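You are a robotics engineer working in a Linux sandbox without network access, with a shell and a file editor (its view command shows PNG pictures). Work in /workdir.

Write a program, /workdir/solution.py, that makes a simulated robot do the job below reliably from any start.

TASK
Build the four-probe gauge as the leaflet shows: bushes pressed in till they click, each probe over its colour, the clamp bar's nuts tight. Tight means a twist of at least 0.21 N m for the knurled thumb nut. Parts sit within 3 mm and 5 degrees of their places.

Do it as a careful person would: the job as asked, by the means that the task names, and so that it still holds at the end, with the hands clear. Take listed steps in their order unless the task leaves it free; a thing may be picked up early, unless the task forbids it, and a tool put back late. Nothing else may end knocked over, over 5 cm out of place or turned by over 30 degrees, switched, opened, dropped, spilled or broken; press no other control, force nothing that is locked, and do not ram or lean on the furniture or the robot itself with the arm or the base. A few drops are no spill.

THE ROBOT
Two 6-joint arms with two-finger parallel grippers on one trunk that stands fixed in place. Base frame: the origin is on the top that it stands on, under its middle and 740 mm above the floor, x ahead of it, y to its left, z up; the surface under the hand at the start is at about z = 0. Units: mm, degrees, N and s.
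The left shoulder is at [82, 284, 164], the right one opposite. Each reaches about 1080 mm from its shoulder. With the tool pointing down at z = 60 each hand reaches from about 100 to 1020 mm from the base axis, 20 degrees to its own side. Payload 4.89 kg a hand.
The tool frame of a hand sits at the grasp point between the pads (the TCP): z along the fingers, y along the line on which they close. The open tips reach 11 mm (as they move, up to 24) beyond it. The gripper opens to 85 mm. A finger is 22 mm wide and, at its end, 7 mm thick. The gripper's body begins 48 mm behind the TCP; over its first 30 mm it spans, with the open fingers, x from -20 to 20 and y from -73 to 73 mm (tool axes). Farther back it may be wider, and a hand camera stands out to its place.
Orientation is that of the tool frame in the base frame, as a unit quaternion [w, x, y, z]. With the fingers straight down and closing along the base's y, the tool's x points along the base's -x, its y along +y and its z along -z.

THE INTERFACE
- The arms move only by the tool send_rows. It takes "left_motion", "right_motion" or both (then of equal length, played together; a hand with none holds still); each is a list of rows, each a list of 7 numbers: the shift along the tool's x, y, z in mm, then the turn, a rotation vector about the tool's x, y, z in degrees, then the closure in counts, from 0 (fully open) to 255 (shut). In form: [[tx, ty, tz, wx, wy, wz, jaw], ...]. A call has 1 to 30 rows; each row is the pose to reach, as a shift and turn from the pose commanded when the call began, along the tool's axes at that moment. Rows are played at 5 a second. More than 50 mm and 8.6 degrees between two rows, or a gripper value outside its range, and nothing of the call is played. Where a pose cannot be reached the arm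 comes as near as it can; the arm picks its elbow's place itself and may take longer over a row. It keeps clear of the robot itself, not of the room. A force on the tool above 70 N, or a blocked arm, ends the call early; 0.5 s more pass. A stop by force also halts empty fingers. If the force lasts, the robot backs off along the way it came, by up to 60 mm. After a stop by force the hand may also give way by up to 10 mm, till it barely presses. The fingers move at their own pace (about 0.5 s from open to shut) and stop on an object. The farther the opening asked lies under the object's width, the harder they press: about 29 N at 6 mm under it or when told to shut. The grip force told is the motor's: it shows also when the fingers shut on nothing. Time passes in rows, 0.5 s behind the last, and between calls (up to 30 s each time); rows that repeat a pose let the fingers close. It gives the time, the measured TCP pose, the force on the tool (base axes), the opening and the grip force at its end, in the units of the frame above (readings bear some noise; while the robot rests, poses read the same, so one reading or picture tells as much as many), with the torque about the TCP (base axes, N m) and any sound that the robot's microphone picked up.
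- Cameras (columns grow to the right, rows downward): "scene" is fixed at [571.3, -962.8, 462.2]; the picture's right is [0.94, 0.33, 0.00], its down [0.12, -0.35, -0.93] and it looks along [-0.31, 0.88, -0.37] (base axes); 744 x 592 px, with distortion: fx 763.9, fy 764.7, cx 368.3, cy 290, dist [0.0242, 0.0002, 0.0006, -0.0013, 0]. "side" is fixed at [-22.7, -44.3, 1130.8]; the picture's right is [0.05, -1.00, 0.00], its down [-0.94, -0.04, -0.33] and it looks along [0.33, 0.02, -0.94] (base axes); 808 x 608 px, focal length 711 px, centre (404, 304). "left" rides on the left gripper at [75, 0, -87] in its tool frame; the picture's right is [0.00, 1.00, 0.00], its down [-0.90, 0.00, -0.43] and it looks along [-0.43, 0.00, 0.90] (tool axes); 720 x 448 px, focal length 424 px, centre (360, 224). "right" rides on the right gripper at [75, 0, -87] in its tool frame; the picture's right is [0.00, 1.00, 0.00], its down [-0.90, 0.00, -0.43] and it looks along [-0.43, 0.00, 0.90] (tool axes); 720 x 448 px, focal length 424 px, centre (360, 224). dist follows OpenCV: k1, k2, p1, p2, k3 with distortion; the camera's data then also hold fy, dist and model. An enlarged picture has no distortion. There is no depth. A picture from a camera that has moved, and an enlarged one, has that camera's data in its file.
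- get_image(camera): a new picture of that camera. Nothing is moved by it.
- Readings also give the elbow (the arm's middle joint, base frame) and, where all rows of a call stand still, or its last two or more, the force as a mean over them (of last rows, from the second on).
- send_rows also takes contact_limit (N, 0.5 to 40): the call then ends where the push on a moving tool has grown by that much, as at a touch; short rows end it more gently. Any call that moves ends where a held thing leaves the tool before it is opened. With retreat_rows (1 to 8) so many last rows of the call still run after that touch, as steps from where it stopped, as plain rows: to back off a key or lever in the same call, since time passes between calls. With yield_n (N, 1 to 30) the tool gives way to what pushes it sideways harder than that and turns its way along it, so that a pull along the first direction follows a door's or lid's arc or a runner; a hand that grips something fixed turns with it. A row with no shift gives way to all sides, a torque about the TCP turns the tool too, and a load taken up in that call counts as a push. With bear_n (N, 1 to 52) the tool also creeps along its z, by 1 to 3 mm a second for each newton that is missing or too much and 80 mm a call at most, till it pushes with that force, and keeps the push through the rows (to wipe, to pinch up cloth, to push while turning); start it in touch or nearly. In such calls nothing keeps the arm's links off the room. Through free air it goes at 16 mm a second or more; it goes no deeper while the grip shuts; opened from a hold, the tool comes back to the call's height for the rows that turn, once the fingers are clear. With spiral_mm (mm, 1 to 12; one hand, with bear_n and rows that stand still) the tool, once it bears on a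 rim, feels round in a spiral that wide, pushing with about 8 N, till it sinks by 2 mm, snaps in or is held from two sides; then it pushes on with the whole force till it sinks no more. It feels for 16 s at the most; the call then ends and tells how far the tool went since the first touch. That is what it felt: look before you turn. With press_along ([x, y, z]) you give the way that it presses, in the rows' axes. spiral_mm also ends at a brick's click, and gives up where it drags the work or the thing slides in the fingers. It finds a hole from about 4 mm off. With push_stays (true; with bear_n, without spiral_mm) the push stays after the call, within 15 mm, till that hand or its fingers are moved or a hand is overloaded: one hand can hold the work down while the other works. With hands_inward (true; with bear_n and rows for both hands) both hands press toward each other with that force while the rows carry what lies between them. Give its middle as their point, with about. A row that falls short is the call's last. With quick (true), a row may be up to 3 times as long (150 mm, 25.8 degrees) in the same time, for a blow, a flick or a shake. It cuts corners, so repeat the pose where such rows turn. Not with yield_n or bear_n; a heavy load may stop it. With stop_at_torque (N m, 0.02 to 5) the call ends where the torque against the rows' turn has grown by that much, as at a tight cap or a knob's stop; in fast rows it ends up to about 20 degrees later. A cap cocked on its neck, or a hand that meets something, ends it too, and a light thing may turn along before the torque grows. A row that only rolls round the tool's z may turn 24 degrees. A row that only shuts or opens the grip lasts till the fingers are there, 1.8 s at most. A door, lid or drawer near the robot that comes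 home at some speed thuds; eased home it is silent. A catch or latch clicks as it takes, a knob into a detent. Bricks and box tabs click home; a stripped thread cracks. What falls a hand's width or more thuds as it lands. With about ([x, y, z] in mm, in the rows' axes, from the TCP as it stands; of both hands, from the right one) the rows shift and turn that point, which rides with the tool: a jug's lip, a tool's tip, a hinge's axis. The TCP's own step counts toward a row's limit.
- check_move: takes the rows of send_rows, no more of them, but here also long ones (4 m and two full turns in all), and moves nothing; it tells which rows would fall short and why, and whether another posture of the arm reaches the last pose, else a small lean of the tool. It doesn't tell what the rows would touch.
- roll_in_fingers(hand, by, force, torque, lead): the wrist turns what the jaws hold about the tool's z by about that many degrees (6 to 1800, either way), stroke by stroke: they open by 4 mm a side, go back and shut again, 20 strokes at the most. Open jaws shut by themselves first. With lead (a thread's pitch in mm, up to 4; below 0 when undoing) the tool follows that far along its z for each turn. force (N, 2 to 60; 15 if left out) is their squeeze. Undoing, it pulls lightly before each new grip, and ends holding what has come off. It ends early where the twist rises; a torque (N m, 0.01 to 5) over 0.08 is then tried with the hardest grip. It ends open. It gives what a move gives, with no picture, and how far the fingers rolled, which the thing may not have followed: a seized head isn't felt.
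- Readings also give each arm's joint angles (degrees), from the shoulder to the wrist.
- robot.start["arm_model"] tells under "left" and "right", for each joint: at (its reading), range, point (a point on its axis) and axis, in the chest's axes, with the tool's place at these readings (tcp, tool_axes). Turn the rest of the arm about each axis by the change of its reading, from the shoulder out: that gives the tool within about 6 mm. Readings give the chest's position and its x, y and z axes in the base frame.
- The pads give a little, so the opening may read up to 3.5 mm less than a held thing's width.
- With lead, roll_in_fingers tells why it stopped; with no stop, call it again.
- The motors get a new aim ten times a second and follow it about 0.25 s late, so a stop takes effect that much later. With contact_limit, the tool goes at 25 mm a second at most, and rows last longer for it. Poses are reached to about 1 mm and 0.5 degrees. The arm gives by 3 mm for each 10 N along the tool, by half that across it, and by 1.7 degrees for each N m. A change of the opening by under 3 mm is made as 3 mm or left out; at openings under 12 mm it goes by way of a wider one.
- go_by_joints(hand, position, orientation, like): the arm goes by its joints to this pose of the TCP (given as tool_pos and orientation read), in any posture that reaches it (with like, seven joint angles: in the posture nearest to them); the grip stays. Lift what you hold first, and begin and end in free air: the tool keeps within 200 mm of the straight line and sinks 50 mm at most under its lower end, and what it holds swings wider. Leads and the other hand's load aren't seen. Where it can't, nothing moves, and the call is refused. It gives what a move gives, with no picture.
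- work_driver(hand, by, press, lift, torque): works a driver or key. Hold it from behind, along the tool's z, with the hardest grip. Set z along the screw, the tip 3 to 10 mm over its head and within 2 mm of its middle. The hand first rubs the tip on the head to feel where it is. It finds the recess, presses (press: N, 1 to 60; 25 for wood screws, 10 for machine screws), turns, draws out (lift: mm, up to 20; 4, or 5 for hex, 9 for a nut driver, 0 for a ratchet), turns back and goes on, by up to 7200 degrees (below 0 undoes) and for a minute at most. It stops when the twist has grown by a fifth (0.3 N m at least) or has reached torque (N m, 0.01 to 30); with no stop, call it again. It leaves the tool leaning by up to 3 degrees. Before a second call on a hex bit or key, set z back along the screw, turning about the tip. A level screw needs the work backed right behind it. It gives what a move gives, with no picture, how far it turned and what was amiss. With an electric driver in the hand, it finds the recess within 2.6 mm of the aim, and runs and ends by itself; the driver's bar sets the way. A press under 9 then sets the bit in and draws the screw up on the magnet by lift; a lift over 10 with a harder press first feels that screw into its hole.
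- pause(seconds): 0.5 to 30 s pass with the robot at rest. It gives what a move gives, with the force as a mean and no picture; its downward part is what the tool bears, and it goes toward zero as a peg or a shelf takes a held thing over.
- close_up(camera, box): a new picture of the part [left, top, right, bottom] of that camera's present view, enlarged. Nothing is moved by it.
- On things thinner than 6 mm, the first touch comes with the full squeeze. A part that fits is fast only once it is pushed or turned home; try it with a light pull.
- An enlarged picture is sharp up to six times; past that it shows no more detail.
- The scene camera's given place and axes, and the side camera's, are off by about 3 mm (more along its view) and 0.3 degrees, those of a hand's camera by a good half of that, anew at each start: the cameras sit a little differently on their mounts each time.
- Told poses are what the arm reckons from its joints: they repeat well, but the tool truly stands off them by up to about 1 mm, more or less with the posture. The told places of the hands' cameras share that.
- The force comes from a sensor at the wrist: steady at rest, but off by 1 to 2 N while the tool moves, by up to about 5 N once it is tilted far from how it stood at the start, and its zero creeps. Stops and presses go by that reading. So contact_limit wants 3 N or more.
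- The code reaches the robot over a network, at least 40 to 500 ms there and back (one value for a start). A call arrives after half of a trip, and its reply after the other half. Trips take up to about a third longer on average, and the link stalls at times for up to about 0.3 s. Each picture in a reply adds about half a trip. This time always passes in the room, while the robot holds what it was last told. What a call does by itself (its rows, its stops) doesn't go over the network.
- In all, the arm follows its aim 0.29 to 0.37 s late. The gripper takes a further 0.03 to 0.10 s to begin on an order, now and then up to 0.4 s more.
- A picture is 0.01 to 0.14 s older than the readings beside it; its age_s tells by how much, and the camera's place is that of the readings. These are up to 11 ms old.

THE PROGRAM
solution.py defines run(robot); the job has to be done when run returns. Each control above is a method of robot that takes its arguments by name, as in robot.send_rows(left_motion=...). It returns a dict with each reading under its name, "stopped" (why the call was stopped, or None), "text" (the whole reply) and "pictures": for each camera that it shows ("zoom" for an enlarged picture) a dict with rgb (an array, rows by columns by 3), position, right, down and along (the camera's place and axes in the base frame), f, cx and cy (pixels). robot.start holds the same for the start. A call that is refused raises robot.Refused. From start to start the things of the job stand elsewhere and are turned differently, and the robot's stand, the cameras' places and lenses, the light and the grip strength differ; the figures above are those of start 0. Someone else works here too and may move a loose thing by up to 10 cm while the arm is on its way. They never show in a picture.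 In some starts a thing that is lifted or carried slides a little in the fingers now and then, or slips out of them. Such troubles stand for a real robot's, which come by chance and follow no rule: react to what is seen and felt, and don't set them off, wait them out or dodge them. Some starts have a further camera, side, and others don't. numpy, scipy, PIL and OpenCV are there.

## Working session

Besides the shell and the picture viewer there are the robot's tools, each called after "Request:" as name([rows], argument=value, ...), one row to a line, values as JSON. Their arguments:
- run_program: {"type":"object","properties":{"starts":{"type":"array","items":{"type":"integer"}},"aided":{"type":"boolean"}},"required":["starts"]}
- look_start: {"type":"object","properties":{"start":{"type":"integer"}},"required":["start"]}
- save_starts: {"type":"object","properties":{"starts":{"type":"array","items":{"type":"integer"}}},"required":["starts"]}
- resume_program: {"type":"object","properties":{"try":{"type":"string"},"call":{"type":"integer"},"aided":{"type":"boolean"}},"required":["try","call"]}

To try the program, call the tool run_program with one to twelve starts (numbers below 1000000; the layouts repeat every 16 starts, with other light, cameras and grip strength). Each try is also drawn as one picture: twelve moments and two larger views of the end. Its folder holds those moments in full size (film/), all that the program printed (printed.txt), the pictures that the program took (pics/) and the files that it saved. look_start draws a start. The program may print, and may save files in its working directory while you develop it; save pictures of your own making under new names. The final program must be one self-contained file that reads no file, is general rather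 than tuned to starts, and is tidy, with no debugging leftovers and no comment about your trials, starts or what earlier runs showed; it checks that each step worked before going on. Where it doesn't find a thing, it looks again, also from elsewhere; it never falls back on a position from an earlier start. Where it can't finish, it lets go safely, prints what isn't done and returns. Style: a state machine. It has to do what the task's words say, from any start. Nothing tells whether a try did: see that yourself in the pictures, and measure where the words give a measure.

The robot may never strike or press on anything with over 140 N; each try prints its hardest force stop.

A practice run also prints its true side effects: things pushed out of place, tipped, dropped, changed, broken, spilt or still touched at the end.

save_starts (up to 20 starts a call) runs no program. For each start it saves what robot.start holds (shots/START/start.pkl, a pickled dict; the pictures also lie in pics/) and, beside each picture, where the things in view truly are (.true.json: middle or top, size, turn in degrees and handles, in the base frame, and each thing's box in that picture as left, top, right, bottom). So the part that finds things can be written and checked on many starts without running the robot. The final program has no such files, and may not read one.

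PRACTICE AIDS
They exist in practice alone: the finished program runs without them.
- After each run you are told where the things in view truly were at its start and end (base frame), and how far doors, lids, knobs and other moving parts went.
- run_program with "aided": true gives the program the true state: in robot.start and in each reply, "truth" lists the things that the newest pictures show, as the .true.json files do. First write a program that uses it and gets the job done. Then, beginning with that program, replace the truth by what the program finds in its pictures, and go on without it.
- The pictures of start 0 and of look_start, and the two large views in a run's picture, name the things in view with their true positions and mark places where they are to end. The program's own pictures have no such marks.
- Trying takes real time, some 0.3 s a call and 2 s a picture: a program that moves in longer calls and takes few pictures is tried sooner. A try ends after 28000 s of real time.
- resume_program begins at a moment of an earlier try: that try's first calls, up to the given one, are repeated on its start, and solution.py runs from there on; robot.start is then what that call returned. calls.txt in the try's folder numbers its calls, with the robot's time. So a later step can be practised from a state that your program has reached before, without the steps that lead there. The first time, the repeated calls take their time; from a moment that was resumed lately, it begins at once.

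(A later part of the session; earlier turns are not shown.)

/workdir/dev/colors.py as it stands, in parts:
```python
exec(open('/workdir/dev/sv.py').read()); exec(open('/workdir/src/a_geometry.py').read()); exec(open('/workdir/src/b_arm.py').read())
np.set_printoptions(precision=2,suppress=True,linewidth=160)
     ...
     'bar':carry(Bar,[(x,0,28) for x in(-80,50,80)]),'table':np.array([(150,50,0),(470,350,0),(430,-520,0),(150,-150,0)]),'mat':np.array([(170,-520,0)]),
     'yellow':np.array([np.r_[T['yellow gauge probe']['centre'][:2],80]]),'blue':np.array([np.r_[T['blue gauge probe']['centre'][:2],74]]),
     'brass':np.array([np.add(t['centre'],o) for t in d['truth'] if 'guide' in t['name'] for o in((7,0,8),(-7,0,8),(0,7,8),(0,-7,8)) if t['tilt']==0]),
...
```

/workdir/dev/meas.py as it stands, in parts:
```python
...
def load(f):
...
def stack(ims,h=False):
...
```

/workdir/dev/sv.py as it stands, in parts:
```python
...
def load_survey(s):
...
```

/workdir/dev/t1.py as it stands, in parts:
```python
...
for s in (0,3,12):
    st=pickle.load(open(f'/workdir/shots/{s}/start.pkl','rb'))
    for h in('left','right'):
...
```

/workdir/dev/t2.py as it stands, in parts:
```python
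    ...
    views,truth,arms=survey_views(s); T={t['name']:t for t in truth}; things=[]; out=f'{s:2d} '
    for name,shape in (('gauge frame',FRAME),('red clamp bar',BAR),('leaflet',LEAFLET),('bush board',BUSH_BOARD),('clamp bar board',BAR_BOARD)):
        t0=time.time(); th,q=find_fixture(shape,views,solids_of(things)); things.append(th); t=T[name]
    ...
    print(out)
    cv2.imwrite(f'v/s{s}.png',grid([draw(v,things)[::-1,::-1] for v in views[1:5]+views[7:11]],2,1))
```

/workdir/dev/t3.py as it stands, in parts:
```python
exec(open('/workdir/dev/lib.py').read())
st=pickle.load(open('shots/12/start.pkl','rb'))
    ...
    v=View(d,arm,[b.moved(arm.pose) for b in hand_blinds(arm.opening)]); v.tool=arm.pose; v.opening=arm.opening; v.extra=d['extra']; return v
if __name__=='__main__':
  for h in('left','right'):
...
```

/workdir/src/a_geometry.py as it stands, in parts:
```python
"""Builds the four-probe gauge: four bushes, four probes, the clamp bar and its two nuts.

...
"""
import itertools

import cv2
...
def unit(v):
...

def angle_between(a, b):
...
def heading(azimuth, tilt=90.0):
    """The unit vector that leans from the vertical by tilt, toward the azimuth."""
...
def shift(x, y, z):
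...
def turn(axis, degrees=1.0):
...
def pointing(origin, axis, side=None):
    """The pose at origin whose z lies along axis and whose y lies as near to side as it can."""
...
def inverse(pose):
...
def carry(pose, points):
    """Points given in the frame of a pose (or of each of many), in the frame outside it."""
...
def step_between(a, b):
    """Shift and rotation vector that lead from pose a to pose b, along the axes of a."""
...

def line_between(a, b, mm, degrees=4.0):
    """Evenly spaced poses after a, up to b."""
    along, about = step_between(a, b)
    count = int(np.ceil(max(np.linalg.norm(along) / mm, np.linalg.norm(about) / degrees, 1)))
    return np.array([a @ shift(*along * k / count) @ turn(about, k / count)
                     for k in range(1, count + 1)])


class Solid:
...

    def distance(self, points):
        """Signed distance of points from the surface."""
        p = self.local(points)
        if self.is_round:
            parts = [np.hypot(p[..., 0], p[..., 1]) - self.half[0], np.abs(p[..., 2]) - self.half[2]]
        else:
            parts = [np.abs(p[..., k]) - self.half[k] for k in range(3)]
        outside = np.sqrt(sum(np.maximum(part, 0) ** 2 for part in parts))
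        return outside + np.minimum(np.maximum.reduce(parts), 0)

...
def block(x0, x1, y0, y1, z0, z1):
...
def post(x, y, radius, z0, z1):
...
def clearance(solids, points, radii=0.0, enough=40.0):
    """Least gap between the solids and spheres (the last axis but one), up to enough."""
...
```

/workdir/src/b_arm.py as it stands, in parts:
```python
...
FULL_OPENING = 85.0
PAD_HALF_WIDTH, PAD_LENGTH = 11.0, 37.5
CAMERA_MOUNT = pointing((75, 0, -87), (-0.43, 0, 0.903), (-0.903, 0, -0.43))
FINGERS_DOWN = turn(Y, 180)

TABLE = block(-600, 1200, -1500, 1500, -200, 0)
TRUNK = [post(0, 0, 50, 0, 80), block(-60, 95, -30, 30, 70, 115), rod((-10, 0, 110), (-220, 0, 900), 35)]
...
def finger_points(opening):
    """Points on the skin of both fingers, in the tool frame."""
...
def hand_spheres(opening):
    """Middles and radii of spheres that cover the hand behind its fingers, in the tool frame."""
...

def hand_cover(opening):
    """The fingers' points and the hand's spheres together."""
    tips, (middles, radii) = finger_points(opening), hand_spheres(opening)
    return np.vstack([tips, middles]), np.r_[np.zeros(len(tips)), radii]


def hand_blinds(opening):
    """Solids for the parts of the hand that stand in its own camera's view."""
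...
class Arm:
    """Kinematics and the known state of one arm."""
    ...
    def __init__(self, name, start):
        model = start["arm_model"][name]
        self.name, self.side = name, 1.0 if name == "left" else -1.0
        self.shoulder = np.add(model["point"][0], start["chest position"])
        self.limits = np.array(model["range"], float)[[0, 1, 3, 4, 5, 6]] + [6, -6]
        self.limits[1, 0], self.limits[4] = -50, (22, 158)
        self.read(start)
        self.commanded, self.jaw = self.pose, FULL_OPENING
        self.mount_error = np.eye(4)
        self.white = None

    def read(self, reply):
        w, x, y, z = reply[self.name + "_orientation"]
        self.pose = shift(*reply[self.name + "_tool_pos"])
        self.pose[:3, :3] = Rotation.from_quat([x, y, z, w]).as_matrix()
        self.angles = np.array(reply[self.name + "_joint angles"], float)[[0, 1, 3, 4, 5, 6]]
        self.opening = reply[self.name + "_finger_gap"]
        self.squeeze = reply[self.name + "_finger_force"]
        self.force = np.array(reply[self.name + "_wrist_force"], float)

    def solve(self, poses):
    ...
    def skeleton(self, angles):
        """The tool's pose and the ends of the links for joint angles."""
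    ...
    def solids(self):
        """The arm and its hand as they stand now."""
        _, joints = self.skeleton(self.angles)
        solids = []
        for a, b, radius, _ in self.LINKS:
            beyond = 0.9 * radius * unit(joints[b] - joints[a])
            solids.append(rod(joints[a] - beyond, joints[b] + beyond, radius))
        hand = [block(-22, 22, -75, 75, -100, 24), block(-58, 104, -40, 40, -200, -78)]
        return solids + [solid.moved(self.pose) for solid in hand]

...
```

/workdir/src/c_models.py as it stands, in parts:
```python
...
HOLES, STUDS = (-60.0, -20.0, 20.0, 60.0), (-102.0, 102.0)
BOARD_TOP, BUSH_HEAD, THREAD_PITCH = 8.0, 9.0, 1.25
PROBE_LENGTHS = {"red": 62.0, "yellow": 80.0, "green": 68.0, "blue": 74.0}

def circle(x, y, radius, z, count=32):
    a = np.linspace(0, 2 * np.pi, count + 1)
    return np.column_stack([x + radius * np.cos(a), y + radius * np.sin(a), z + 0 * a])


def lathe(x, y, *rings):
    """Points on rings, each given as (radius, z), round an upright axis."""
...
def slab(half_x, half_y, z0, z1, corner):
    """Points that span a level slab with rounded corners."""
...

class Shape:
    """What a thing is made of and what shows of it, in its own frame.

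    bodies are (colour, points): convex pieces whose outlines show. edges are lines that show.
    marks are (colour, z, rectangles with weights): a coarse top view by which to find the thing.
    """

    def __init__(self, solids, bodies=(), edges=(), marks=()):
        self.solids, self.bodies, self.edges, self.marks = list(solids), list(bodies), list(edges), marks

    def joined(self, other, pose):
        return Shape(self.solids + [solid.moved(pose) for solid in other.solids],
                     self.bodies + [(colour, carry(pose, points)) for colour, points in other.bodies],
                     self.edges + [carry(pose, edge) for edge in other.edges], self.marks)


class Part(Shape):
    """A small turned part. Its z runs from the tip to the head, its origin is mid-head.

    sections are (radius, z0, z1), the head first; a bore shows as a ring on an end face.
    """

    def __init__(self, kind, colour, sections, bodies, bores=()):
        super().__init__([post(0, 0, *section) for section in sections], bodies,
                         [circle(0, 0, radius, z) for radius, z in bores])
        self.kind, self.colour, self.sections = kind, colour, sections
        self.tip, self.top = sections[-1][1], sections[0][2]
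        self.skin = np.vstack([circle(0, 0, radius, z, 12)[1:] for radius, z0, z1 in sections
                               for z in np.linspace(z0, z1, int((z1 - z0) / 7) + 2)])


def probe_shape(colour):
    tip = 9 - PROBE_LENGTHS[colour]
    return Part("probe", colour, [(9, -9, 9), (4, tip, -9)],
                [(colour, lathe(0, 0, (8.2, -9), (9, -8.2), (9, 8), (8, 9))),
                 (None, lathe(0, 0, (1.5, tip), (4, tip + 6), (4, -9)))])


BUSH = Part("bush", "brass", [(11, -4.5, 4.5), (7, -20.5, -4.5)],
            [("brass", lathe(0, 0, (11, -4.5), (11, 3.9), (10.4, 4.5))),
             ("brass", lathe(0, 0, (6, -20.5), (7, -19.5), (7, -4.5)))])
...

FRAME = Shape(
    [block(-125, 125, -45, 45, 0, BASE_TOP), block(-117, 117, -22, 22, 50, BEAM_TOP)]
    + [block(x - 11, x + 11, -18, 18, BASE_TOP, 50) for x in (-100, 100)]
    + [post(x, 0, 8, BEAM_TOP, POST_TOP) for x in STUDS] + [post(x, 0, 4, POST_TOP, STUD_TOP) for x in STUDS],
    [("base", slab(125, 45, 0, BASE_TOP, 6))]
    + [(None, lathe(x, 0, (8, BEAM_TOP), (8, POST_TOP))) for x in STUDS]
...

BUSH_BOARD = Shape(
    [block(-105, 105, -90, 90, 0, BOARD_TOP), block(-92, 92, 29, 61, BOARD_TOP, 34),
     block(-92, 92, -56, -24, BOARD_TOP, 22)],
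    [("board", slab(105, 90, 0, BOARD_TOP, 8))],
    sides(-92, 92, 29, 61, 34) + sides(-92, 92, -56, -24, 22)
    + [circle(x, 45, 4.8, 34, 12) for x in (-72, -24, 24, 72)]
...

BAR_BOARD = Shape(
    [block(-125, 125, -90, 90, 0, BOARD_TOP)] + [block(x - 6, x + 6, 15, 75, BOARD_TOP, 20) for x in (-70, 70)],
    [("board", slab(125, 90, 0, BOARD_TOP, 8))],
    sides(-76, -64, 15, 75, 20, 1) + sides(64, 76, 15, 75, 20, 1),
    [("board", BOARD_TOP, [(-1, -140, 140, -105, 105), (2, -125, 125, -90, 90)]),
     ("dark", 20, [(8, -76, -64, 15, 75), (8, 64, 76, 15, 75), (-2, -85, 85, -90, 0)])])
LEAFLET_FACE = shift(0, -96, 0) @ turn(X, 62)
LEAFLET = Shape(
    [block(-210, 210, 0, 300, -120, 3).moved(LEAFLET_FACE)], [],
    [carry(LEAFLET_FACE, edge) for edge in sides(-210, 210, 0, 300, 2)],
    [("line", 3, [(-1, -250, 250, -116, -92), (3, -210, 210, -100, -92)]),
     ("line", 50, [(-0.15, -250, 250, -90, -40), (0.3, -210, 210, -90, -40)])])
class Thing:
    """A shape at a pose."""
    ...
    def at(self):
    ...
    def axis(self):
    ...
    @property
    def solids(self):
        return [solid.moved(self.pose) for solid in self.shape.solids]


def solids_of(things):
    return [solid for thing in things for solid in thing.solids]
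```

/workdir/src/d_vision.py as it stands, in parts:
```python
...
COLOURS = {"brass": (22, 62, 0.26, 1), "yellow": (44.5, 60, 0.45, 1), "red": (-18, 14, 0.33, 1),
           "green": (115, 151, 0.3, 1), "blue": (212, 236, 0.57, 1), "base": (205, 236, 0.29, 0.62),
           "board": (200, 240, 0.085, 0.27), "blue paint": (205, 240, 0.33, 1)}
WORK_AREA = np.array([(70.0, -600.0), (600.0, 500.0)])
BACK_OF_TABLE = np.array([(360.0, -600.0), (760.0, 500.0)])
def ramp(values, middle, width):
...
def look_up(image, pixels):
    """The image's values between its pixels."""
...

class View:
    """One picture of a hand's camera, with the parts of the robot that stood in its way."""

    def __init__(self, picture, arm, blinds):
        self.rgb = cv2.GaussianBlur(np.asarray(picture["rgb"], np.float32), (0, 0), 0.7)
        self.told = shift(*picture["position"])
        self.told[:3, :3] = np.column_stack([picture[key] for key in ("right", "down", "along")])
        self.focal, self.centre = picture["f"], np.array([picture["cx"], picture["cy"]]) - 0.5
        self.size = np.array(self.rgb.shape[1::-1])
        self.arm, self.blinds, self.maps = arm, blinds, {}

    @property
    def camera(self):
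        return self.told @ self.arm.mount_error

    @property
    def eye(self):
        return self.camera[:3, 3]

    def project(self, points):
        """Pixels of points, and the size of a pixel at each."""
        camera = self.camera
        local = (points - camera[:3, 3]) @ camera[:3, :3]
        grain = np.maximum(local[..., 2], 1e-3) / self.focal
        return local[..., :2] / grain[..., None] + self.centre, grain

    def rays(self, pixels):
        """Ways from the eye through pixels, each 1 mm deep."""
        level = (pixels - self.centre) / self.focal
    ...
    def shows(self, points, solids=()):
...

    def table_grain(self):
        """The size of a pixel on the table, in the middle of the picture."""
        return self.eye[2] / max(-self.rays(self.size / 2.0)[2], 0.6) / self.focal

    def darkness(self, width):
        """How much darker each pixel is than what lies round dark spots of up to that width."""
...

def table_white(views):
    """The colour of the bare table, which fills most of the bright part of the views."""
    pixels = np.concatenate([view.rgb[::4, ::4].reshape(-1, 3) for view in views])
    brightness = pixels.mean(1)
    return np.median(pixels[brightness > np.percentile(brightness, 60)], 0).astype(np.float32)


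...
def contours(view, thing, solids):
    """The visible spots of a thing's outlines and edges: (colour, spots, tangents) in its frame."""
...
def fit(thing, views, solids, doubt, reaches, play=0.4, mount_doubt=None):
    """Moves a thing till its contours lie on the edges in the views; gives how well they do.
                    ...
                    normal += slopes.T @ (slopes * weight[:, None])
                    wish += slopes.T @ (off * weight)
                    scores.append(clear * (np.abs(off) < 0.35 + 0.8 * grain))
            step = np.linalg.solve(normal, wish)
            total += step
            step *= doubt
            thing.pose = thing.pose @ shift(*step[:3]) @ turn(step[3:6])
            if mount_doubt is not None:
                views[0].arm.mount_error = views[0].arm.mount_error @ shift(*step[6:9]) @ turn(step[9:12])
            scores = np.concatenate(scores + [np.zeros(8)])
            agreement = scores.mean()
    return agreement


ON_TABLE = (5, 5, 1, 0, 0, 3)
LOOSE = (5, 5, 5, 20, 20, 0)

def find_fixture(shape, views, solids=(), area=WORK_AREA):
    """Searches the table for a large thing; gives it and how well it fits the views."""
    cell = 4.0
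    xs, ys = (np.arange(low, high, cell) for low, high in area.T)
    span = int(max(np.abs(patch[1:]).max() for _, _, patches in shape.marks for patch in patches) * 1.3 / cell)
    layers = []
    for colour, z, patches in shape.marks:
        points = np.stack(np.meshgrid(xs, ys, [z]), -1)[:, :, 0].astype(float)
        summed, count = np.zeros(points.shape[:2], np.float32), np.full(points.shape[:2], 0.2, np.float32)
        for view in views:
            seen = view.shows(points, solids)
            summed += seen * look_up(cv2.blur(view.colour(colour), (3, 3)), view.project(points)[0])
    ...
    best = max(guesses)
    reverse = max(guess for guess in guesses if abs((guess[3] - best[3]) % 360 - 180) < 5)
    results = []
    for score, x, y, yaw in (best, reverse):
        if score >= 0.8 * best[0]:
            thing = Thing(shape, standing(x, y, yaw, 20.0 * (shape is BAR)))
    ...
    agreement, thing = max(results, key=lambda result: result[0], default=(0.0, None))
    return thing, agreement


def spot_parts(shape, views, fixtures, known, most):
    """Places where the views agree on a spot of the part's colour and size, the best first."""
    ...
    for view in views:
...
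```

```bash
cd /workdir; cp -r src src_old; python3 - <<'E'
p='src/a_geometry.py'; s=open(p).read()
s=s.replace("import itertools\n","import enum\nimport functools\nimport itertools\nfrom types import SimpleNamespace\n")
s=s.replace('''def line_between(a, b, mm, degrees=4.0):
    """Evenly spaced poses after a, up to b."""
    along, about = step_between(a, b)
    count = int(np.ceil(max(np.linalg.norm(along) / mm, np.linalg.norm(about) / degrees, 1)))
    return np.array([a @ shift(*along * k / count) @ turn(about, k / count)
                     for k in range(1, count + 1)])
''','''def gap_between(a, b):
    """How far two poses are apart, in mm and in degrees."""
    return tuple(np.linalg.norm(step) for step in step_between(a, b))


def pose_between(a, b, share):
    along, about = step_between(a, b)
    return a @ shift(*along * share) @ turn(about, share)


def line_between(a, b, mm, degrees=4.0):
    """Evenly spaced poses after a, up to b."""
    count = int(np.ceil(max(*np.divide(gap_between(a, b), (mm, degrees)), 1)))
    return np.array([pose_between(a, b, k / count) for k in range(1, count + 1)])


def lifted(poses, heights):
    """Poses moved straight up."""
    return poses + np.multiply.outer(heights, shift(0, 0, 1) - np.eye(4))


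def circle(x, y, radius, z, count=32):
    a = np.linspace(0, 2 * np.pi, count + 1)
    return np.column_stack([x + radius * np.cos(a), y + radius * np.sin(a), z + 0 * a])
''')
s=s.replace('''    def distance(self, points):
        """Signed''','''    def skin(self):
        """Points that span the solid."""
        x, y, z = (np.linspace(-half, half, int(half / 3.5) + 2) for half in self.half)
        if self.is_round:
            return carry(self.pose, np.vstack([circle(0, 0, self.half[0], level, 12)[1:] for level in z]))
        return carry(self.pose, list(itertools.product(x, y, z)))

    def distance(self, points):
        """Signed''')
open(p,'w').write(s)

p='src/b_arm.py'; s=open(p).read()
s=s.replace('CAMERA_MOUNT = pointing((75, 0, -87), (-0.43, 0, 0.903), (-0.903, 0, -0.43))\n','')
s=s.replace('''        self.commanded, self.jaw = self.pose, FULL_OPENING
        self.mount_error = np.eye(4)
        self.white = None
''','''        self.commanded, self.jaw, self.load = self.pose, FULL_OPENING, None
        picture = start["pictures"][name]
        camera = shift(*picture["position"])
        camera[:3, :3] = Rotation.from_matrix(
            np.column_stack([picture[key] for key in ("right", "down", "along")])).as_matrix()
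        self.mount = inverse(self.pose) @ camera
        self.focal, self.picture_size = picture["f"], np.array(picture["rgb"].shape[1::-1])
        self.white = None
''')
s=s.replace('''    def solids(self):
        """The arm and its hand as they stand now."""
        _, joints = self.skeleton(self.angles)
''','''    def solids(self, angles):
        """The links and the hand at these joint angles."""
        pose, joints = self.skeleton(angles)
''').replace("[solid.moved(self.pose) for solid in hand]","[solid.moved(pose) for solid in hand]")
s=s.replace('''def hand_cover(opening):
    """The fingers' points and the hand's spheres together."""
    tips, (middles, radii) = finger_points(opening), hand_spheres(opening)
    return np.vstack([tips, middles]), np.r_[np.zeros(len(tips)), radii]
''','''def hand_cover(opening, load=None):
    """Spheres and points for the whole hand, with the fingers open or shut, and for what it holds."""
    middles, radii = hand_spheres(opening)
    points = np.vstack([finger_points(opening)[::2], finger_points(10)[:10]] + ([load.skin] if load else []))
    return np.vstack([middles, points]), np.r_[radii, np.zeros(len(points))]
''')
s=s.replace("finger_points(opening)[::2], finger_points(10)[:10]]","finger_points(opening), finger_points(10)]")
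s=s.replace("        self.force = np.array(reply[self.name + \"_wrist_force\"], float)\n","        self.force = np.array(reply[self.name + \"_wrist_force\"], float)\n")
open(p,'w').write(s)

p='src/c_models.py'; s=open(p).read()
s=s.replace('''def circle(x, y, radius, z, count=32):
    a = np.linspace(0, 2 * np.pi, count + 1)
    return np.column_stack([x + radius * np.cos(a), y + radius * np.sin(a), z + 0 * a])


''','')
a=s.index('class Shape:'); b=s.index('FRAME = Shape(')
s=s[:a]+'''class Shape:
    """What a thing is made of and what shows of it, in its own frame.

    bodies are (colour, points): convex pieces whose outlines show. edges are lines that show.
    marks are (colour, z, rectangles with weights): a coarse top view by which to find the thing.
    """

    def __init__(self, name, solids, bodies=(), edges=(), marks=()):
        self.name, self.solids, self.bodies, self.edges, self.marks = name, solids, bodies, edges, marks

    @functools.cached_property
    def skin(self):
        return np.vstack([solid.skin() for solid in self.solids])


class Part(Shape):
    """A small turned part. Its z runs from the tip to the head, its origin is mid-head.

    sections are (radius, z0, z1), the head first; a bore shows as a ring on an end face.
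    """

    def __init__(self, name, colour, sections, bodies, bores=()):
        super().__init__(name, [post(0, 0, *section) for section in sections], bodies,
                         [circle(0, 0, radius, z) for radius, z in bores])
        self.kind, self.colour, self.sections = name.split()[-1], colour, sections
        self.tip, self.top = sections[-1][1], sections[0][2]


def probe_shape(colour):
    tip = 9 - PROBE_LENGTHS[colour]
    return Part(f"{colour} probe", colour, [(9, -9, 9), (4, tip, -9)],
                [(colour, lathe(0, 0, (8.2, -9), (9, -8.2), (9, 8), (8, 9))),
                 (None, lathe(0, 0, (1.5, tip), (4, tip + 6), (4, -9)))])


BUSH = Part("bush", "brass", [(11, -4.5, 4.5), (7, -20.5, -4.5)],
            [("brass", lathe(0, 0, (11, -4.5), (11, 3.9), (10.4, 4.5))),
             ("brass", lathe(0, 0, (6, -20.5), (7, -19.5), (7, -4.5)))])
NUT = Part("nut", "black", [(14, -7.5, 7.5)],
           [("black", lathe(0, 0, (13.3, -7.5), (13.9, -6.8), (13.9, 6.8), (13.3, 7.5)))],
           bores=[(4.3, -7.5), (4.3, 7.5)])
PROBES = {colour: probe_shape(colour) for colour in PROBE_LENGTHS}

BAR = Shape("clamp bar", [block(-116, 116, -13, 13, 0, 8), block(-25, 25, -11, 11, 8, 34)],
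            [("red", slab(116, 13, 0, 8, 4))], [circle(x, 0, 4.6, 8) for x in STUDS],
            [("red", 28, [(-1, -128, 128, -25, 25), (2, -116, -30, -13, 13), (2, 30, 116, -13, 13)])])

'''+s[b:]
s=s.replace('FRAME = Shape(\n','FRAME = Shape(\n    "frame",\n').replace('BUSH_BOARD = Shape(\n','BUSH_BOARD = Shape(\n    "bush board",\n').replace('BAR_BOARD = Shape(\n','BAR_BOARD = Shape(\n    "bar board",\n').replace('LEAFLET = Shape(\n','LEAFLET = Shape(\n    "leaflet",\n')
s=s.replace("[block(-210, 210, 0, 300, -120, 3).moved(LEAFLET_FACE)], [],","[block(-232, 232, -4, 310, -120, 8).moved(LEAFLET_FACE)], [],")
s=s.replace("[block(-232, 232, -4, 310, -120, 8).moved(LEAFLET_FACE)], [],","[block(-210, 210, 0, 300, -120, 2).moved(LEAFLET_FACE)], [],")
s=s.replace('''        return [solid.moved(self.pose) for solid in self.shape.solids]
''','''        return [solid.moved(self.pose) for solid in self.shape.solids]

    @property
    def skin(self):
        return carry(self.pose, self.shape.skin)

    def moved(self, pose):
        return Thing(self.shape, pose @ self.pose)
''')
s=s.replace("BOARD_TOP, BUSH_HEAD, THREAD_PITCH = 8.0, 9.0, 1.25","BOARD_TOP, BUSH_TOP, THREAD_PITCH = 8.0, 81.0, 1.25")
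open(p,'w').write(s)

p='src/d_vision.py'; s=open(p).read()
a=s.index('class View:'); b=s.index('    def project(self')
s=s[:a]+'''class View:
    """One picture of a hand's camera, with the parts of the robot that stood in its way.

    The camera is taken to ride on the tool, so the view improves as its seat there gets known.
    """

    def __init__(self, picture, arm, blinds, distance):
        self.rgb = cv2.GaussianBlur(np.asarray(picture["rgb"], np.float32), (0, 0), 0.7)
        self.focal, self.centre = picture["f"], np.array([picture["cx"], picture["cy"]]) - 0.5
        self.size, self.grain = np.array(self.rgb.shape[1::-1]), distance / self.focal
        self.arm, self.tool, self.blinds, self.maps = arm, arm.pose, blinds, {}

    @property
    def camera(self):
        return self.tool @ self.arm.mount

    @property
    def eye(self):
        return self.camera[:3, 3]

'''+s[b:]
a=s.index('    def table_grain(self)'); b=s.index('def table_white')
s=s[:a]+'''    def darkness(self, value, width):
        """How much darker each pixel is than what lies round dark spots of up to that width."""
        scale = min(1.0, 20 * self.grain / width)
        small = cv2.resize(value, None, fx=scale, fy=scale, interpolation=cv2.INTER_AREA)
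        span = int(width * scale / self.grain) | 1
        around = cv2.morphologyEx(small, cv2.MORPH_CLOSE, np.ones((span, span), np.uint8))
        return 1 - value / (cv2.resize(around, value.shape[::-1]) + 0.005)

    def colour(self, name):
        """How much each pixel is of that colour, from 0 to 1."""
        if name not in self.maps:
            balanced = self.rgb / self.arm.white
            hue, saturation, value = cv2.split(cv2.cvtColor(balanced, cv2.COLOR_RGB2HSV))
            if name == "line":
                share = ramp(self.darkness(value, 7), 0.2, 0.3)
            elif name == "dark":
                share = ramp(self.darkness(value, 55), 0.27, 0.2)
            elif name == "black":
                red, _, blue = cv2.split(balanced)
                share = ramp(np.maximum(self.darkness(value, 42), self.darkness(blue, 42)), 0.22, 0.18)
                share *= (1 - ramp((blue - red) / (value + 0.01), 0.11, 0.08)) * (1 - ramp(saturation, 0.32, 0.12))
            else:
                low, high, least, most = COLOURS[name]
                off = np.abs((hue - (low + high) / 2 + 180) % 360 - 180)
                share = (1 - ramp(off, (high - low) / 2, 4)) * ramp(saturation, least, min(0.16, least))
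                share *= (1 - ramp(saturation, most, 0.06) * (most < 1)) * ramp(self.rgb.max(2), 20, 16)
            self.maps[name] = share.astype(np.float32)
        return self.maps[name]


'''+s[b:]
s=s.replace("views[0].arm.mount_error = views[0].arm.mount_error @ shift","views[0].arm.mount = views[0].arm.mount @ shift")
a=s.index('def spot_parts')
s=s[:a]+'''def read_patches(frame, views, solids):
    """The colour painted on the beam's side below each hole, or None if that is not clear."""
    readings = []
    for y in (-22.2, 22.2):
        spots = carry(frame.pose, [[(x + dx, y, z) for dx in (-6, 0, 6) for z in (58, 61, 64)] for x in HOLES])
        summed, count = {colour: 0.0 for colour in PROBES}, 3.0
        for view in views:
            seen = view.shows(spots, solids) & (unit(view.eye - spots) @ frame.pose[:3, 1] * np.sign(y) > 0.2)
            count = count + seen.sum(1)
            for colour in PROBES:
                share = view.colour("blue paint" if colour == "blue" else colour)
                summed[colour] = summed[colour] + (seen * look_up(share, view.project(spots)[0])).sum(1)
        for order in itertools.permutations(PROBES):
            readings.append((min(summed[colour][k] / count[k] for k, colour in enumerate(order)), order))
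    share, order = max(readings)
    return order if share > 0.3 else None


def spot_parts(shape, views, solids, area, most):
    """Places where the views agree on a spot of the part's colour and size, the best first."""
    size, responses, places = 2.0 * shape.sections[0][0], [], []
    for view in views:
        share, span = view.colour(shape.colour), size / view.grain
        inner, outer = (cv2.blur(share, (int(k * span) | 1,) * 2) for k in (0.75, 2.2))
        response = inner - (outer * 2.2 ** 2 - inner * 0.75 ** 2) / (2.2 ** 2 - 0.75 ** 2)
        responses.append(response)
        peaks = (response > 0.2) & (response >= cv2.dilate(response, np.ones((int(span / 2) | 1,) * 2, np.uint8)))
        pixels = np.unique(np.argwhere(peaks)[:, ::-1] // 2 * 2, axis=0).astype(float)
        rays = view.rays(pixels)[:, None]
        heights = np.arange(8.0, 150.0, 2.0)[:, None]
        places.append((view.eye + rays * (heights - view.eye[2]) / np.minimum(rays[..., 2:], -0.05)).reshape(-1, 3))
    places = np.vstack(places)
    places = places[np.all((places[:, :2] > area[0]) & (places[:, :2] < area[1]), 1)]
    if len(places):
        reach = max(-shape.tip, shape.top) + 8
        gap = clearance(solids + [TABLE], places[:, None], enough=reach + 1)
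        places = places[(gap > 3.5) & (gap < reach)]
    if not len(places):
        return []
    seen = np.array([view.shows(places, solids) for view in views])
    votes = seen * np.array([look_up(response, view.project(places[None])[0])[0]
                             for view, response in zip(views, responses)])
    found = []
    while len(found) < most:
        scores = votes.sum(0) / (seen.sum(0) + 1.0)
        if scores.max() < 0.15:
            break
        found.append(places[scores.argmax()])
        for k, view in enumerate(views):
            way = unit(found[-1] - view.eye)
            votes[k, np.linalg.norm(np.cross(places - found[-1], way), axis=1) < 0.8 * size] = 0
    return found


class Silhouettes:
    """Tells how well a part's coloured pieces would cover that colour round a place."""

    def __init__(self, shape, views, solids, place):
        self.pieces = [points[::2] for colour, points in shape.bodies if colour]
        self.area = np.pi * shape.sections[0][0] ** 2 * (1.15 if shape is NUT else 1.4)
        self.windows = []
        steps = np.arange(-30.0, 30.0, 0.5)
        grid = np.stack(np.meshgrid(steps, steps), -1)
        for view in views:
            middle, grain = view.project(place)
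            pixels = middle + grid / grain
            front = view.eye + view.rays(pixels) * (grain * view.focal - 4)
            gain = (2 * look_up(view.colour(shape.colour), pixels) - 0.9) * view.shows(front, solids)
            self.windows.append((view, middle, grain, gain))

    def score(self, pose):
        gained = 0.0
        for view, middle, grain, gain in self.windows:
            mask = np.zeros(gain.shape, np.uint8)
            for points in self.pieces:
                corners = ((view.project(carry(pose, points))[0] - middle) * grain + 30) * 2
                cv2.fillConvexPoly(mask, cv2.convexHull((corners * 8).astype(np.int32)), 1, shift=3)
            gained += gain[mask > 0].sum() / 4
        return gained / self.area / len(self.windows)


def shaft_score(thing, views, solids):
    """How much the pictures change across a probe's shaft rather than along it."""
    spots = carry(thing.pose, np.linspace((0, 0, -13), (0, 0, thing.shape.tip + 7), 12))
    scores = []
    for view in views:
        across = unit(np.cross(thing.axis, spots[0] - view.eye))
        band = spots[:, None] + np.arange(-6.0, 6.1, 1.0)[:, None] * across
        seen = view.shows(spots, solids + thing.solids[:1])
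        if seen.sum() > 4:
            value = np.log(look_up(view.rgb, view.project(band[seen])[0]).mean(-1) + 30)
            scores.append(np.sort(np.abs(np.diff(np.median(value, 0))))[:-2].sum())
    return np.tanh(np.mean(scores) / 0.7) if scores else 0.3


def resting_axes(shape, solids, place):
    """Directions other than upright in which a part could rest with its head at that place."""
    if shape.kind != "probe":
        tilts = (45, 76, 95, 135) if shape is BUSH else (20, 45, 90)
        return [heading(azimuth, tilt) for tilt in tilts for azimuth in range(0, 360, 20)]
    axes = np.array([[heading(azimuth, tilt) for tilt in range(30, 130, 2)] for azimuth in range(0, 360, 4)])
    shafts = place + axes[:, :, None] * np.linspace(-16, shape.tip + 5, 6)[:, None]
    free = clearance(solids + [TABLE], shafts, 4.0, 5) > -1.5
    return [fan[ok.argmax()] for fan, ok in zip(axes, free) if ok.any()]


def misfit(thing, solids):
    """By how many mm a part would sink into other things or hang in the air."""
    gaps = [clearance(solids + [TABLE], solid.skin()) for solid in thing.solids]
    if thing.axis[2] > 0.98 and len(gaps) > 1:
        return max(-gaps[0] - 2, min(gaps) - 3, 0)
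    hanging = max(gaps) if thing.shape.kind == "probe" and thing.axis[2] > -0.98 else min(gaps)
    return max(-min(gaps) - 2, hanging - 3, 0)


def fit_part(shape, views, solids, place):
    """Finds how the part near that place stands or lies; gives how well it fits, and the part."""
    views = [view for view in views if view.shows(place[None], solids)[0]]
    views = sorted(views, key=lambda view: view.project(place)[1])[:4]
    if not views:
        return 0.0, None
    silhouettes = Silhouettes(shape, views, solids, place)

    def likeness(thing):
        score = silhouettes.score(thing.pose)
        return 0.6 * score + 0.5 * shaft_score(thing, views, solids) if shape.kind == "probe" else score

    def guess(axis, middle=7.0 * (shape is BUSH)):
        return Thing(shape, pointing(place + middle * axis, axis))

    guesses = [guess(Z, 0.0)] + [guess(Z)] * (shape is BUSH) + [guess(-Z)] * (shape is not NUT)
    for thing in sorted(map(guess, resting_axes(shape, solids, place)), key=likeness, reverse=True):
        if len(guesses) < 7 and all(angle_between(thing.axis, other.axis) > 18 for other in guesses):
            guesses.append(thing)
    results = []
    for thing in guesses:
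        agreement = fit(thing, views, solids, LOOSE, (5, 2.5, 1.2), 0.5)
        if shape is NUT and thing.axis[2] < 0:
            thing.pose = thing.pose @ turn(Y, 180)
        results.append(((agreement + likeness(thing)) / 2 - 0.03 * misfit(thing, solids), thing))
    return max(results, key=lambda result: result[0])


def find_parts(wanted, views, solids, area=WORK_AREA):
    """Searches an area for the wanted small parts; gives those that it finds."""
    candidates = [fit_part(shape, views, solids, place) for shape in dict.fromkeys(wanted)
                  for place in spot_parts(shape, views, solids, area, wanted.count(shape) + 2)]
    found = []
    for score, thing in sorted(candidates, key=lambda candidate: -candidate[0]):
        if (score > 0.36 and sum(other.shape is thing.shape for other in found) < wanted.count(thing.shape)
                and clearance(solids_of(found), thing.at[None]) > 3):
            found.append(thing)
    return found
'''
s=s.replace('''def find_fixture(shape, views, solids=(), area=WORK_AREA):
    """Searches the table for a large thing; gives it and how well it fits the views."""
    cell = 4.0
''','''def find_fixture(shape, views, solids):
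    """Searches the table for a large thing; gives it, or None if nothing fits the views."""
    cell, area = 4.0, BACK_OF_TABLE if shape is LEAFLET else WORK_AREA
''').replace('''    return thing, agreement

''','''    return thing if agreement > 0.35 else None

''')
open(p,'w').write(s)
E
cat > dev/lib.py <<'E'
import time,sys,os
exec(open('/workdir/dev/sv.py').read())
for f in sorted(glob.glob('/workdir/src/*.py')): exec(compile(open(f).read(),f,'exec'))
np.set_printoptions(precision=2,suppress=True,linewidth=180)
def survey_views(s):
    d=load_survey(s); st=pickle.load(open(f'/workdir/shots/{s}/start.pkl','rb')); arms={h:Arm(h,st) for h in('left','right')}; views=[]
    for v in d['views']:
        for a,q,p in zip(arms.values(),v['angles'],v['poses']): a.angles=q; a.pose=p
        a=arms[v['arm']]; o=arms['left' if a.name=='right' else 'right']; c=a.pose@a.mount
        views.append(View(v['pic'],a,[b.moved(a.pose) for b in hand_blinds(85)]+a.solids(a.angles)[:3]+o.solids(o.angles)+TRUNK,c[2,3]/-c[2,2]))
    for a in arms.values(): a.white=table_white([v for v in views if v.arm is a])
    return views,d['truth'],arms
def draw(view,things,solids=(),scale=1,im=None,col=(0,255,0)):
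    if im is None: im=cv2.resize(view.rgb[:,:,::-1].clip(0,255).astype(np.uint8),None,fx=scale,fy=scale,interpolation=cv2.INTER_CUBIC)
    for t in things:
        for c,sp,tg in contours(view,t,[s for o in things if o is not t for s in o.solids]+list(solids)):
            for u,v in (view.project(carry(t.pose,sp))[0]+.5)*scale-.5:
                cv2.circle(im,(int(u*16),int(v*16)),10,col if c else (255,0,255),-1,cv2.LINE_AA,4)
    return im
def yaw_of(T): return np.degrees(np.arctan2(T[1,0],T[0,0]))
NAMES={'bush':'brass guide bush','nut':'knurled thumb nut','clamp bar':'red clamp bar','frame':'gauge frame','bar board':'clamp bar board'}
def report(th,truth):
    sh=th.shape; c=carry(th.pose,(sh.skin.min(0)+sh.skin.max(0))/2); name=NAMES.get(sh.name,sh.name.replace('probe','gauge probe'))
    t=min([t for t in truth if t['name']==name],key=lambda t:np.linalg.norm(c-t['centre']),default=None)
    if t is None: return np.array([99,99,99.]),99
    tilt=angle_between(th.axis,Z); tt=t['tilt'] if sh is not NUT else min(t['tilt'],180-t['tilt'])
    return c-t['centre'],tilt-tt
E
cat > dev/t4.py <<'E'
exec(open('/workdir/dev/lib.py').read())
def fixtures(s):
    views,truth,arms=survey_views(s); f=f'/tmp/fix{s}.pkl'
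    shapes=(FRAME,BAR,BUSH_BOARD,BAR_BOARD,LEAFLET)
    if os.path.exists(f):
        P,M=pickle.load(open(f,'rb')); things=[Thing(a,b) for a,b in zip(shapes,P)]
        for h in M: arms[h].mount=M[h]
    else:
        things=[]
        for shape in shapes:
            th=find_fixture(shape,views,solids_of(things))
            if th is None: print('NOT FOUND',shape.name); th=Thing(shape,shift(2000,0,0))
            things.append(th)
        for a in arms.values():
            things[0].pose[2,3]=0
            fit(things[0],[v for v in views if v.arm is a],[],(5,5,.1,0,0,3),(6,3,1.5,1),0.35,(2,2,2.5,.2,.2,.2))
        for th in things: fit(th,views,solids_of(t for t in things if t is not th),ON_TABLE,(3,1.5),0.5)
        pickle.dump(([t.pose for t in things],{h:a.mount for h,a in arms.items()}),open(f,'wb'))
    return views,truth,arms,things
if __name__=='__main__':
  for s in map(int,sys.argv[1:]):
    views,truth,arms,things=fixtures(s); fx=solids_of(things); out=f'{s:2d} {read_patches(things[0],views,fx)} '; t0=time.time()
    log=[]; f0=globals().setdefault('_fp',fit_part)
    def fit_part(*a): r=f0(*a); log.append(r); return r
    parts=find_parts(list(PROBES.values())+[BUSH]*4+[NUT]*2,views,fx)
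    last=None
    for q,th in log:
        if th is None: continue
        d,a=report(th,truth); d=np.linalg.norm(d); bad=(d>5 or abs(a)>12)
        if th.shape is not last: out+=f'|{th.shape.colour[:3]}'; last=th.shape
        if th in parts: out+=f' {q:.2f}'+(f'!({d:.0f},{a:.0f})' if bad else '')
        elif q>0.3 or not bad: out+=f' [{q:.2f}{"" if bad else "*"}]'
    print(out.replace("'",''),'' if len(parts)==10 else 'MISSING',f'{time.time()-t0:.0f}s',flush=True)
    cv2.imwrite(f'v/s{s}.png',grid([draw(v,parts,fx)[::-1,::-1] for v in views[0:2]+views[4:6]+views[6:8]+views[10:12]],2,1))
E
rm -f /tmp/fix*.pkl; export OMP_NUM_THREADS=1 OPENBLAS_NUM_THREADS=1; (python3 dev/t4.py 0 1 2 3 4 5 6 7 > /tmp/a.txt 2>&1 &  python3 dev/t4.py 8 9 10 11 12 13 14 15 > /tmp/b.txt 2>&1; wait); cat /tmp/a.txt /tmp/b.txt
```

```text
 0 None |red 0.72 [0.37]|yel 0.65 [0.35]|gre 0.68|blu 0.79 [0.42]|bra 0.76 0.82 0.94 0.73 [0.72]|bla 0.79 0.78 [0.40]  11s
 1 (blue, green, yellow, red) |red [0.39] [0.40] 0.65|yel 0.79 [0.51]|gre 0.71|blu 0.73|bra 0.91 0.82 0.79 [0.54] 0.73!(239,11)|bla 0.71 0.68  13s
 2 None |red 0.69|yel 0.78 [0.48]|gre 0.59|blu 0.70|bra 0.94 0.83 0.90 0.89|bla 0.80!(3,12) 0.78  10s
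 3 (red, yellow, green, blue) |red [0.38] 0.72 [0.34]|yel 0.77 [0.43] [0.53]|gre 0.75|blu 0.69|bra 0.94 [0.48] 0.65 0.60 0.71!(224,115)|bla 0.81 0.83  12s
 4 (blue, green, yellow, red) |red|yel 0.79!(6,1)|gre 0.47!(9,-11)|blu 0.70!(8,3)|bra 0.71!(8,3) 0.71!(6,9) 0.54!(12,-175) 0.64!(9,4) [0.43]|bla 0.73 0.70 [0.52] MISSING 11s
 5 (red, yellow, green, blue) |red 0.59!(6,-5) [0.31]|yel 0.76 [0.45]|gre 0.60|blu 0.65 [0.43]|bra 0.91 0.77 0.66 0.46|bla 0.73 0.83  16s
 6 (red, yellow, green, blue) |red [0.37] 0.51!(16,-76)|yel 0.76 [0.75*]|gre 0.63!(7,2)|blu 0.78|bra 0.87!(5,1) 0.81!(6,1) 0.75!(6,-2) 0.60|bla 0.85 0.70 [0.35]  11s
 7 (blue, green, yellow, red) |red 0.70!(33,-77)|yel 0.78 [0.43]|gre 0.62|blu 0.73|bra 0.86 0.90 0.81 [0.61*] 0.71!(214,138)|bla 0.68 0.48!(5,7) [0.37]  12s
 8 (red, yellow, green, blue) |red 0.70!(26,54) [0.46] [0.38]|yel 0.76|gre 0.65!(35,-80)|blu 0.71|bra 0.86 0.51!(7,93) 0.50!(11,-65) 0.82|bla 0.80!(11,1) 0.80!(10,7)  10s
 9 (blue, green, yellow, red) |red 0.74|yel 0.67 [0.51] [0.50]|gre 0.50!(7,-8)|blu 0.63!(5,6)|bra 0.66 0.78 0.61 0.58|bla 0.80 0.62  12s
10 (blue, green, yellow, red) |red 0.60 [0.31] [0.33]|yel 0.74 [0.46]|gre 0.52|blu 0.64|bra 0.83 0.78 0.75 [0.65*] 0.71!(171,-62)|bla 0.82 0.83 [0.34]  9s
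11 None |red [0.31] 0.72!(31,-80)|yel 0.70 [0.45] [0.52]|gre 0.57!(6,-13)|blu 0.71|bra 0.74 0.83 [0.45] 0.60 0.69!(207,-55)|bla 0.77 0.44!(3,47)  12s
12 None |red [0.36] 0.67|yel 0.69|gre 0.64|blu 0.58|bra 0.90 0.81 0.83 0.67|bla 0.59 0.65  16s
13 (blue, green, yellow, red) |red 0.81|yel 0.76 [0.41] [0.54]|gre 0.66|blu 0.69|bra 0.82 0.86 0.88 0.73 [0.72]|bla 0.85 0.84 [0.31]  15s
14 (red, yellow, green, blue) |red 0.76|yel 0.64 [0.36] [0.52]|gre 0.55|blu 0.64|bra 0.86 0.83 [0.64*] 0.88 0.72!(168,-42)|bla 0.77 0.65 [0.45]  10s
15 (blue, green, yellow, red) |red 0.43!(29,-73)|yel 0.71 [0.45] [0.53]|gre 0.63!(6,-16)|blu 0.75|bra 0.81 0.77 [0.55*] 0.62 0.67!(249,137)|bla 0.81 0.65  9s
```

```bash
cd /workdir; cat > dev/t6.py <<'E'
__name__='x'
exec(open('/workdir/dev/t4.py').read())
ims=[]
for s in (1,7,10,15):
    views,truth,arms,things=fixtures(s); fx=solids_of(things)
    parts=find_parts([PROBES['yellow'],PROBES['red']]+[BUSH]*4,views,fx)
    for th in parts:
        d,a=report(th,truth)
        if np.linalg.norm(d)>20:
            vs=[v for v in views if v.shows(th.at[None],fx)[0]]; print(s,th.shape.name,th.at,th.axis,len(vs),[p.at for p in parts if p.shape.colour=='yellow'])
            row=[]
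            for v in (sorted(vs,key=lambda v:v.project(th.at)[1])*4)[:4]:
                im=draw(v,[th],fx,3); c=(v.project(th.at)[0]*3).astype(int); im=cv2.copyMakeBorder(im,170,170,170,170,0); row.append(im[c[1]:c[1]+340,c[0]:c[0]+340][::-1,::-1])
            ims+=row
cv2.imwrite('v/m.png',grid(ims,4,0.8))
E
python3 dev/t6.py
```

```text
1 bush [263.29 499.34  16.21] [-0.1  -0.17  0.98] 1 [array([361.42, 248.85,  80.04])]
7 bush [265.11 506.72  10.74] [-0.16  0.66 -0.74] 1 [array([362.87, 252.63,  79.82])]
7 red probe [241.19 145.75  14.73] [-0.01 -0.1   0.99] 4 [array([362.87, 252.63,  79.82])]
10 bush [264.45 508.42   9.51] [-0.17  0.87 -0.47] 1 [array([352.  , 256.39,  76.2 ])]
15 bush [265.94 506.06  14.91] [-0.15  0.66 -0.73] 1 [array([362.13, 252.46,  82.75])]
15 red probe [388.44 288.4   22.11] [ 0.02 -0.15  0.99] 4 [array([362.13, 252.46,  82.75])]
```

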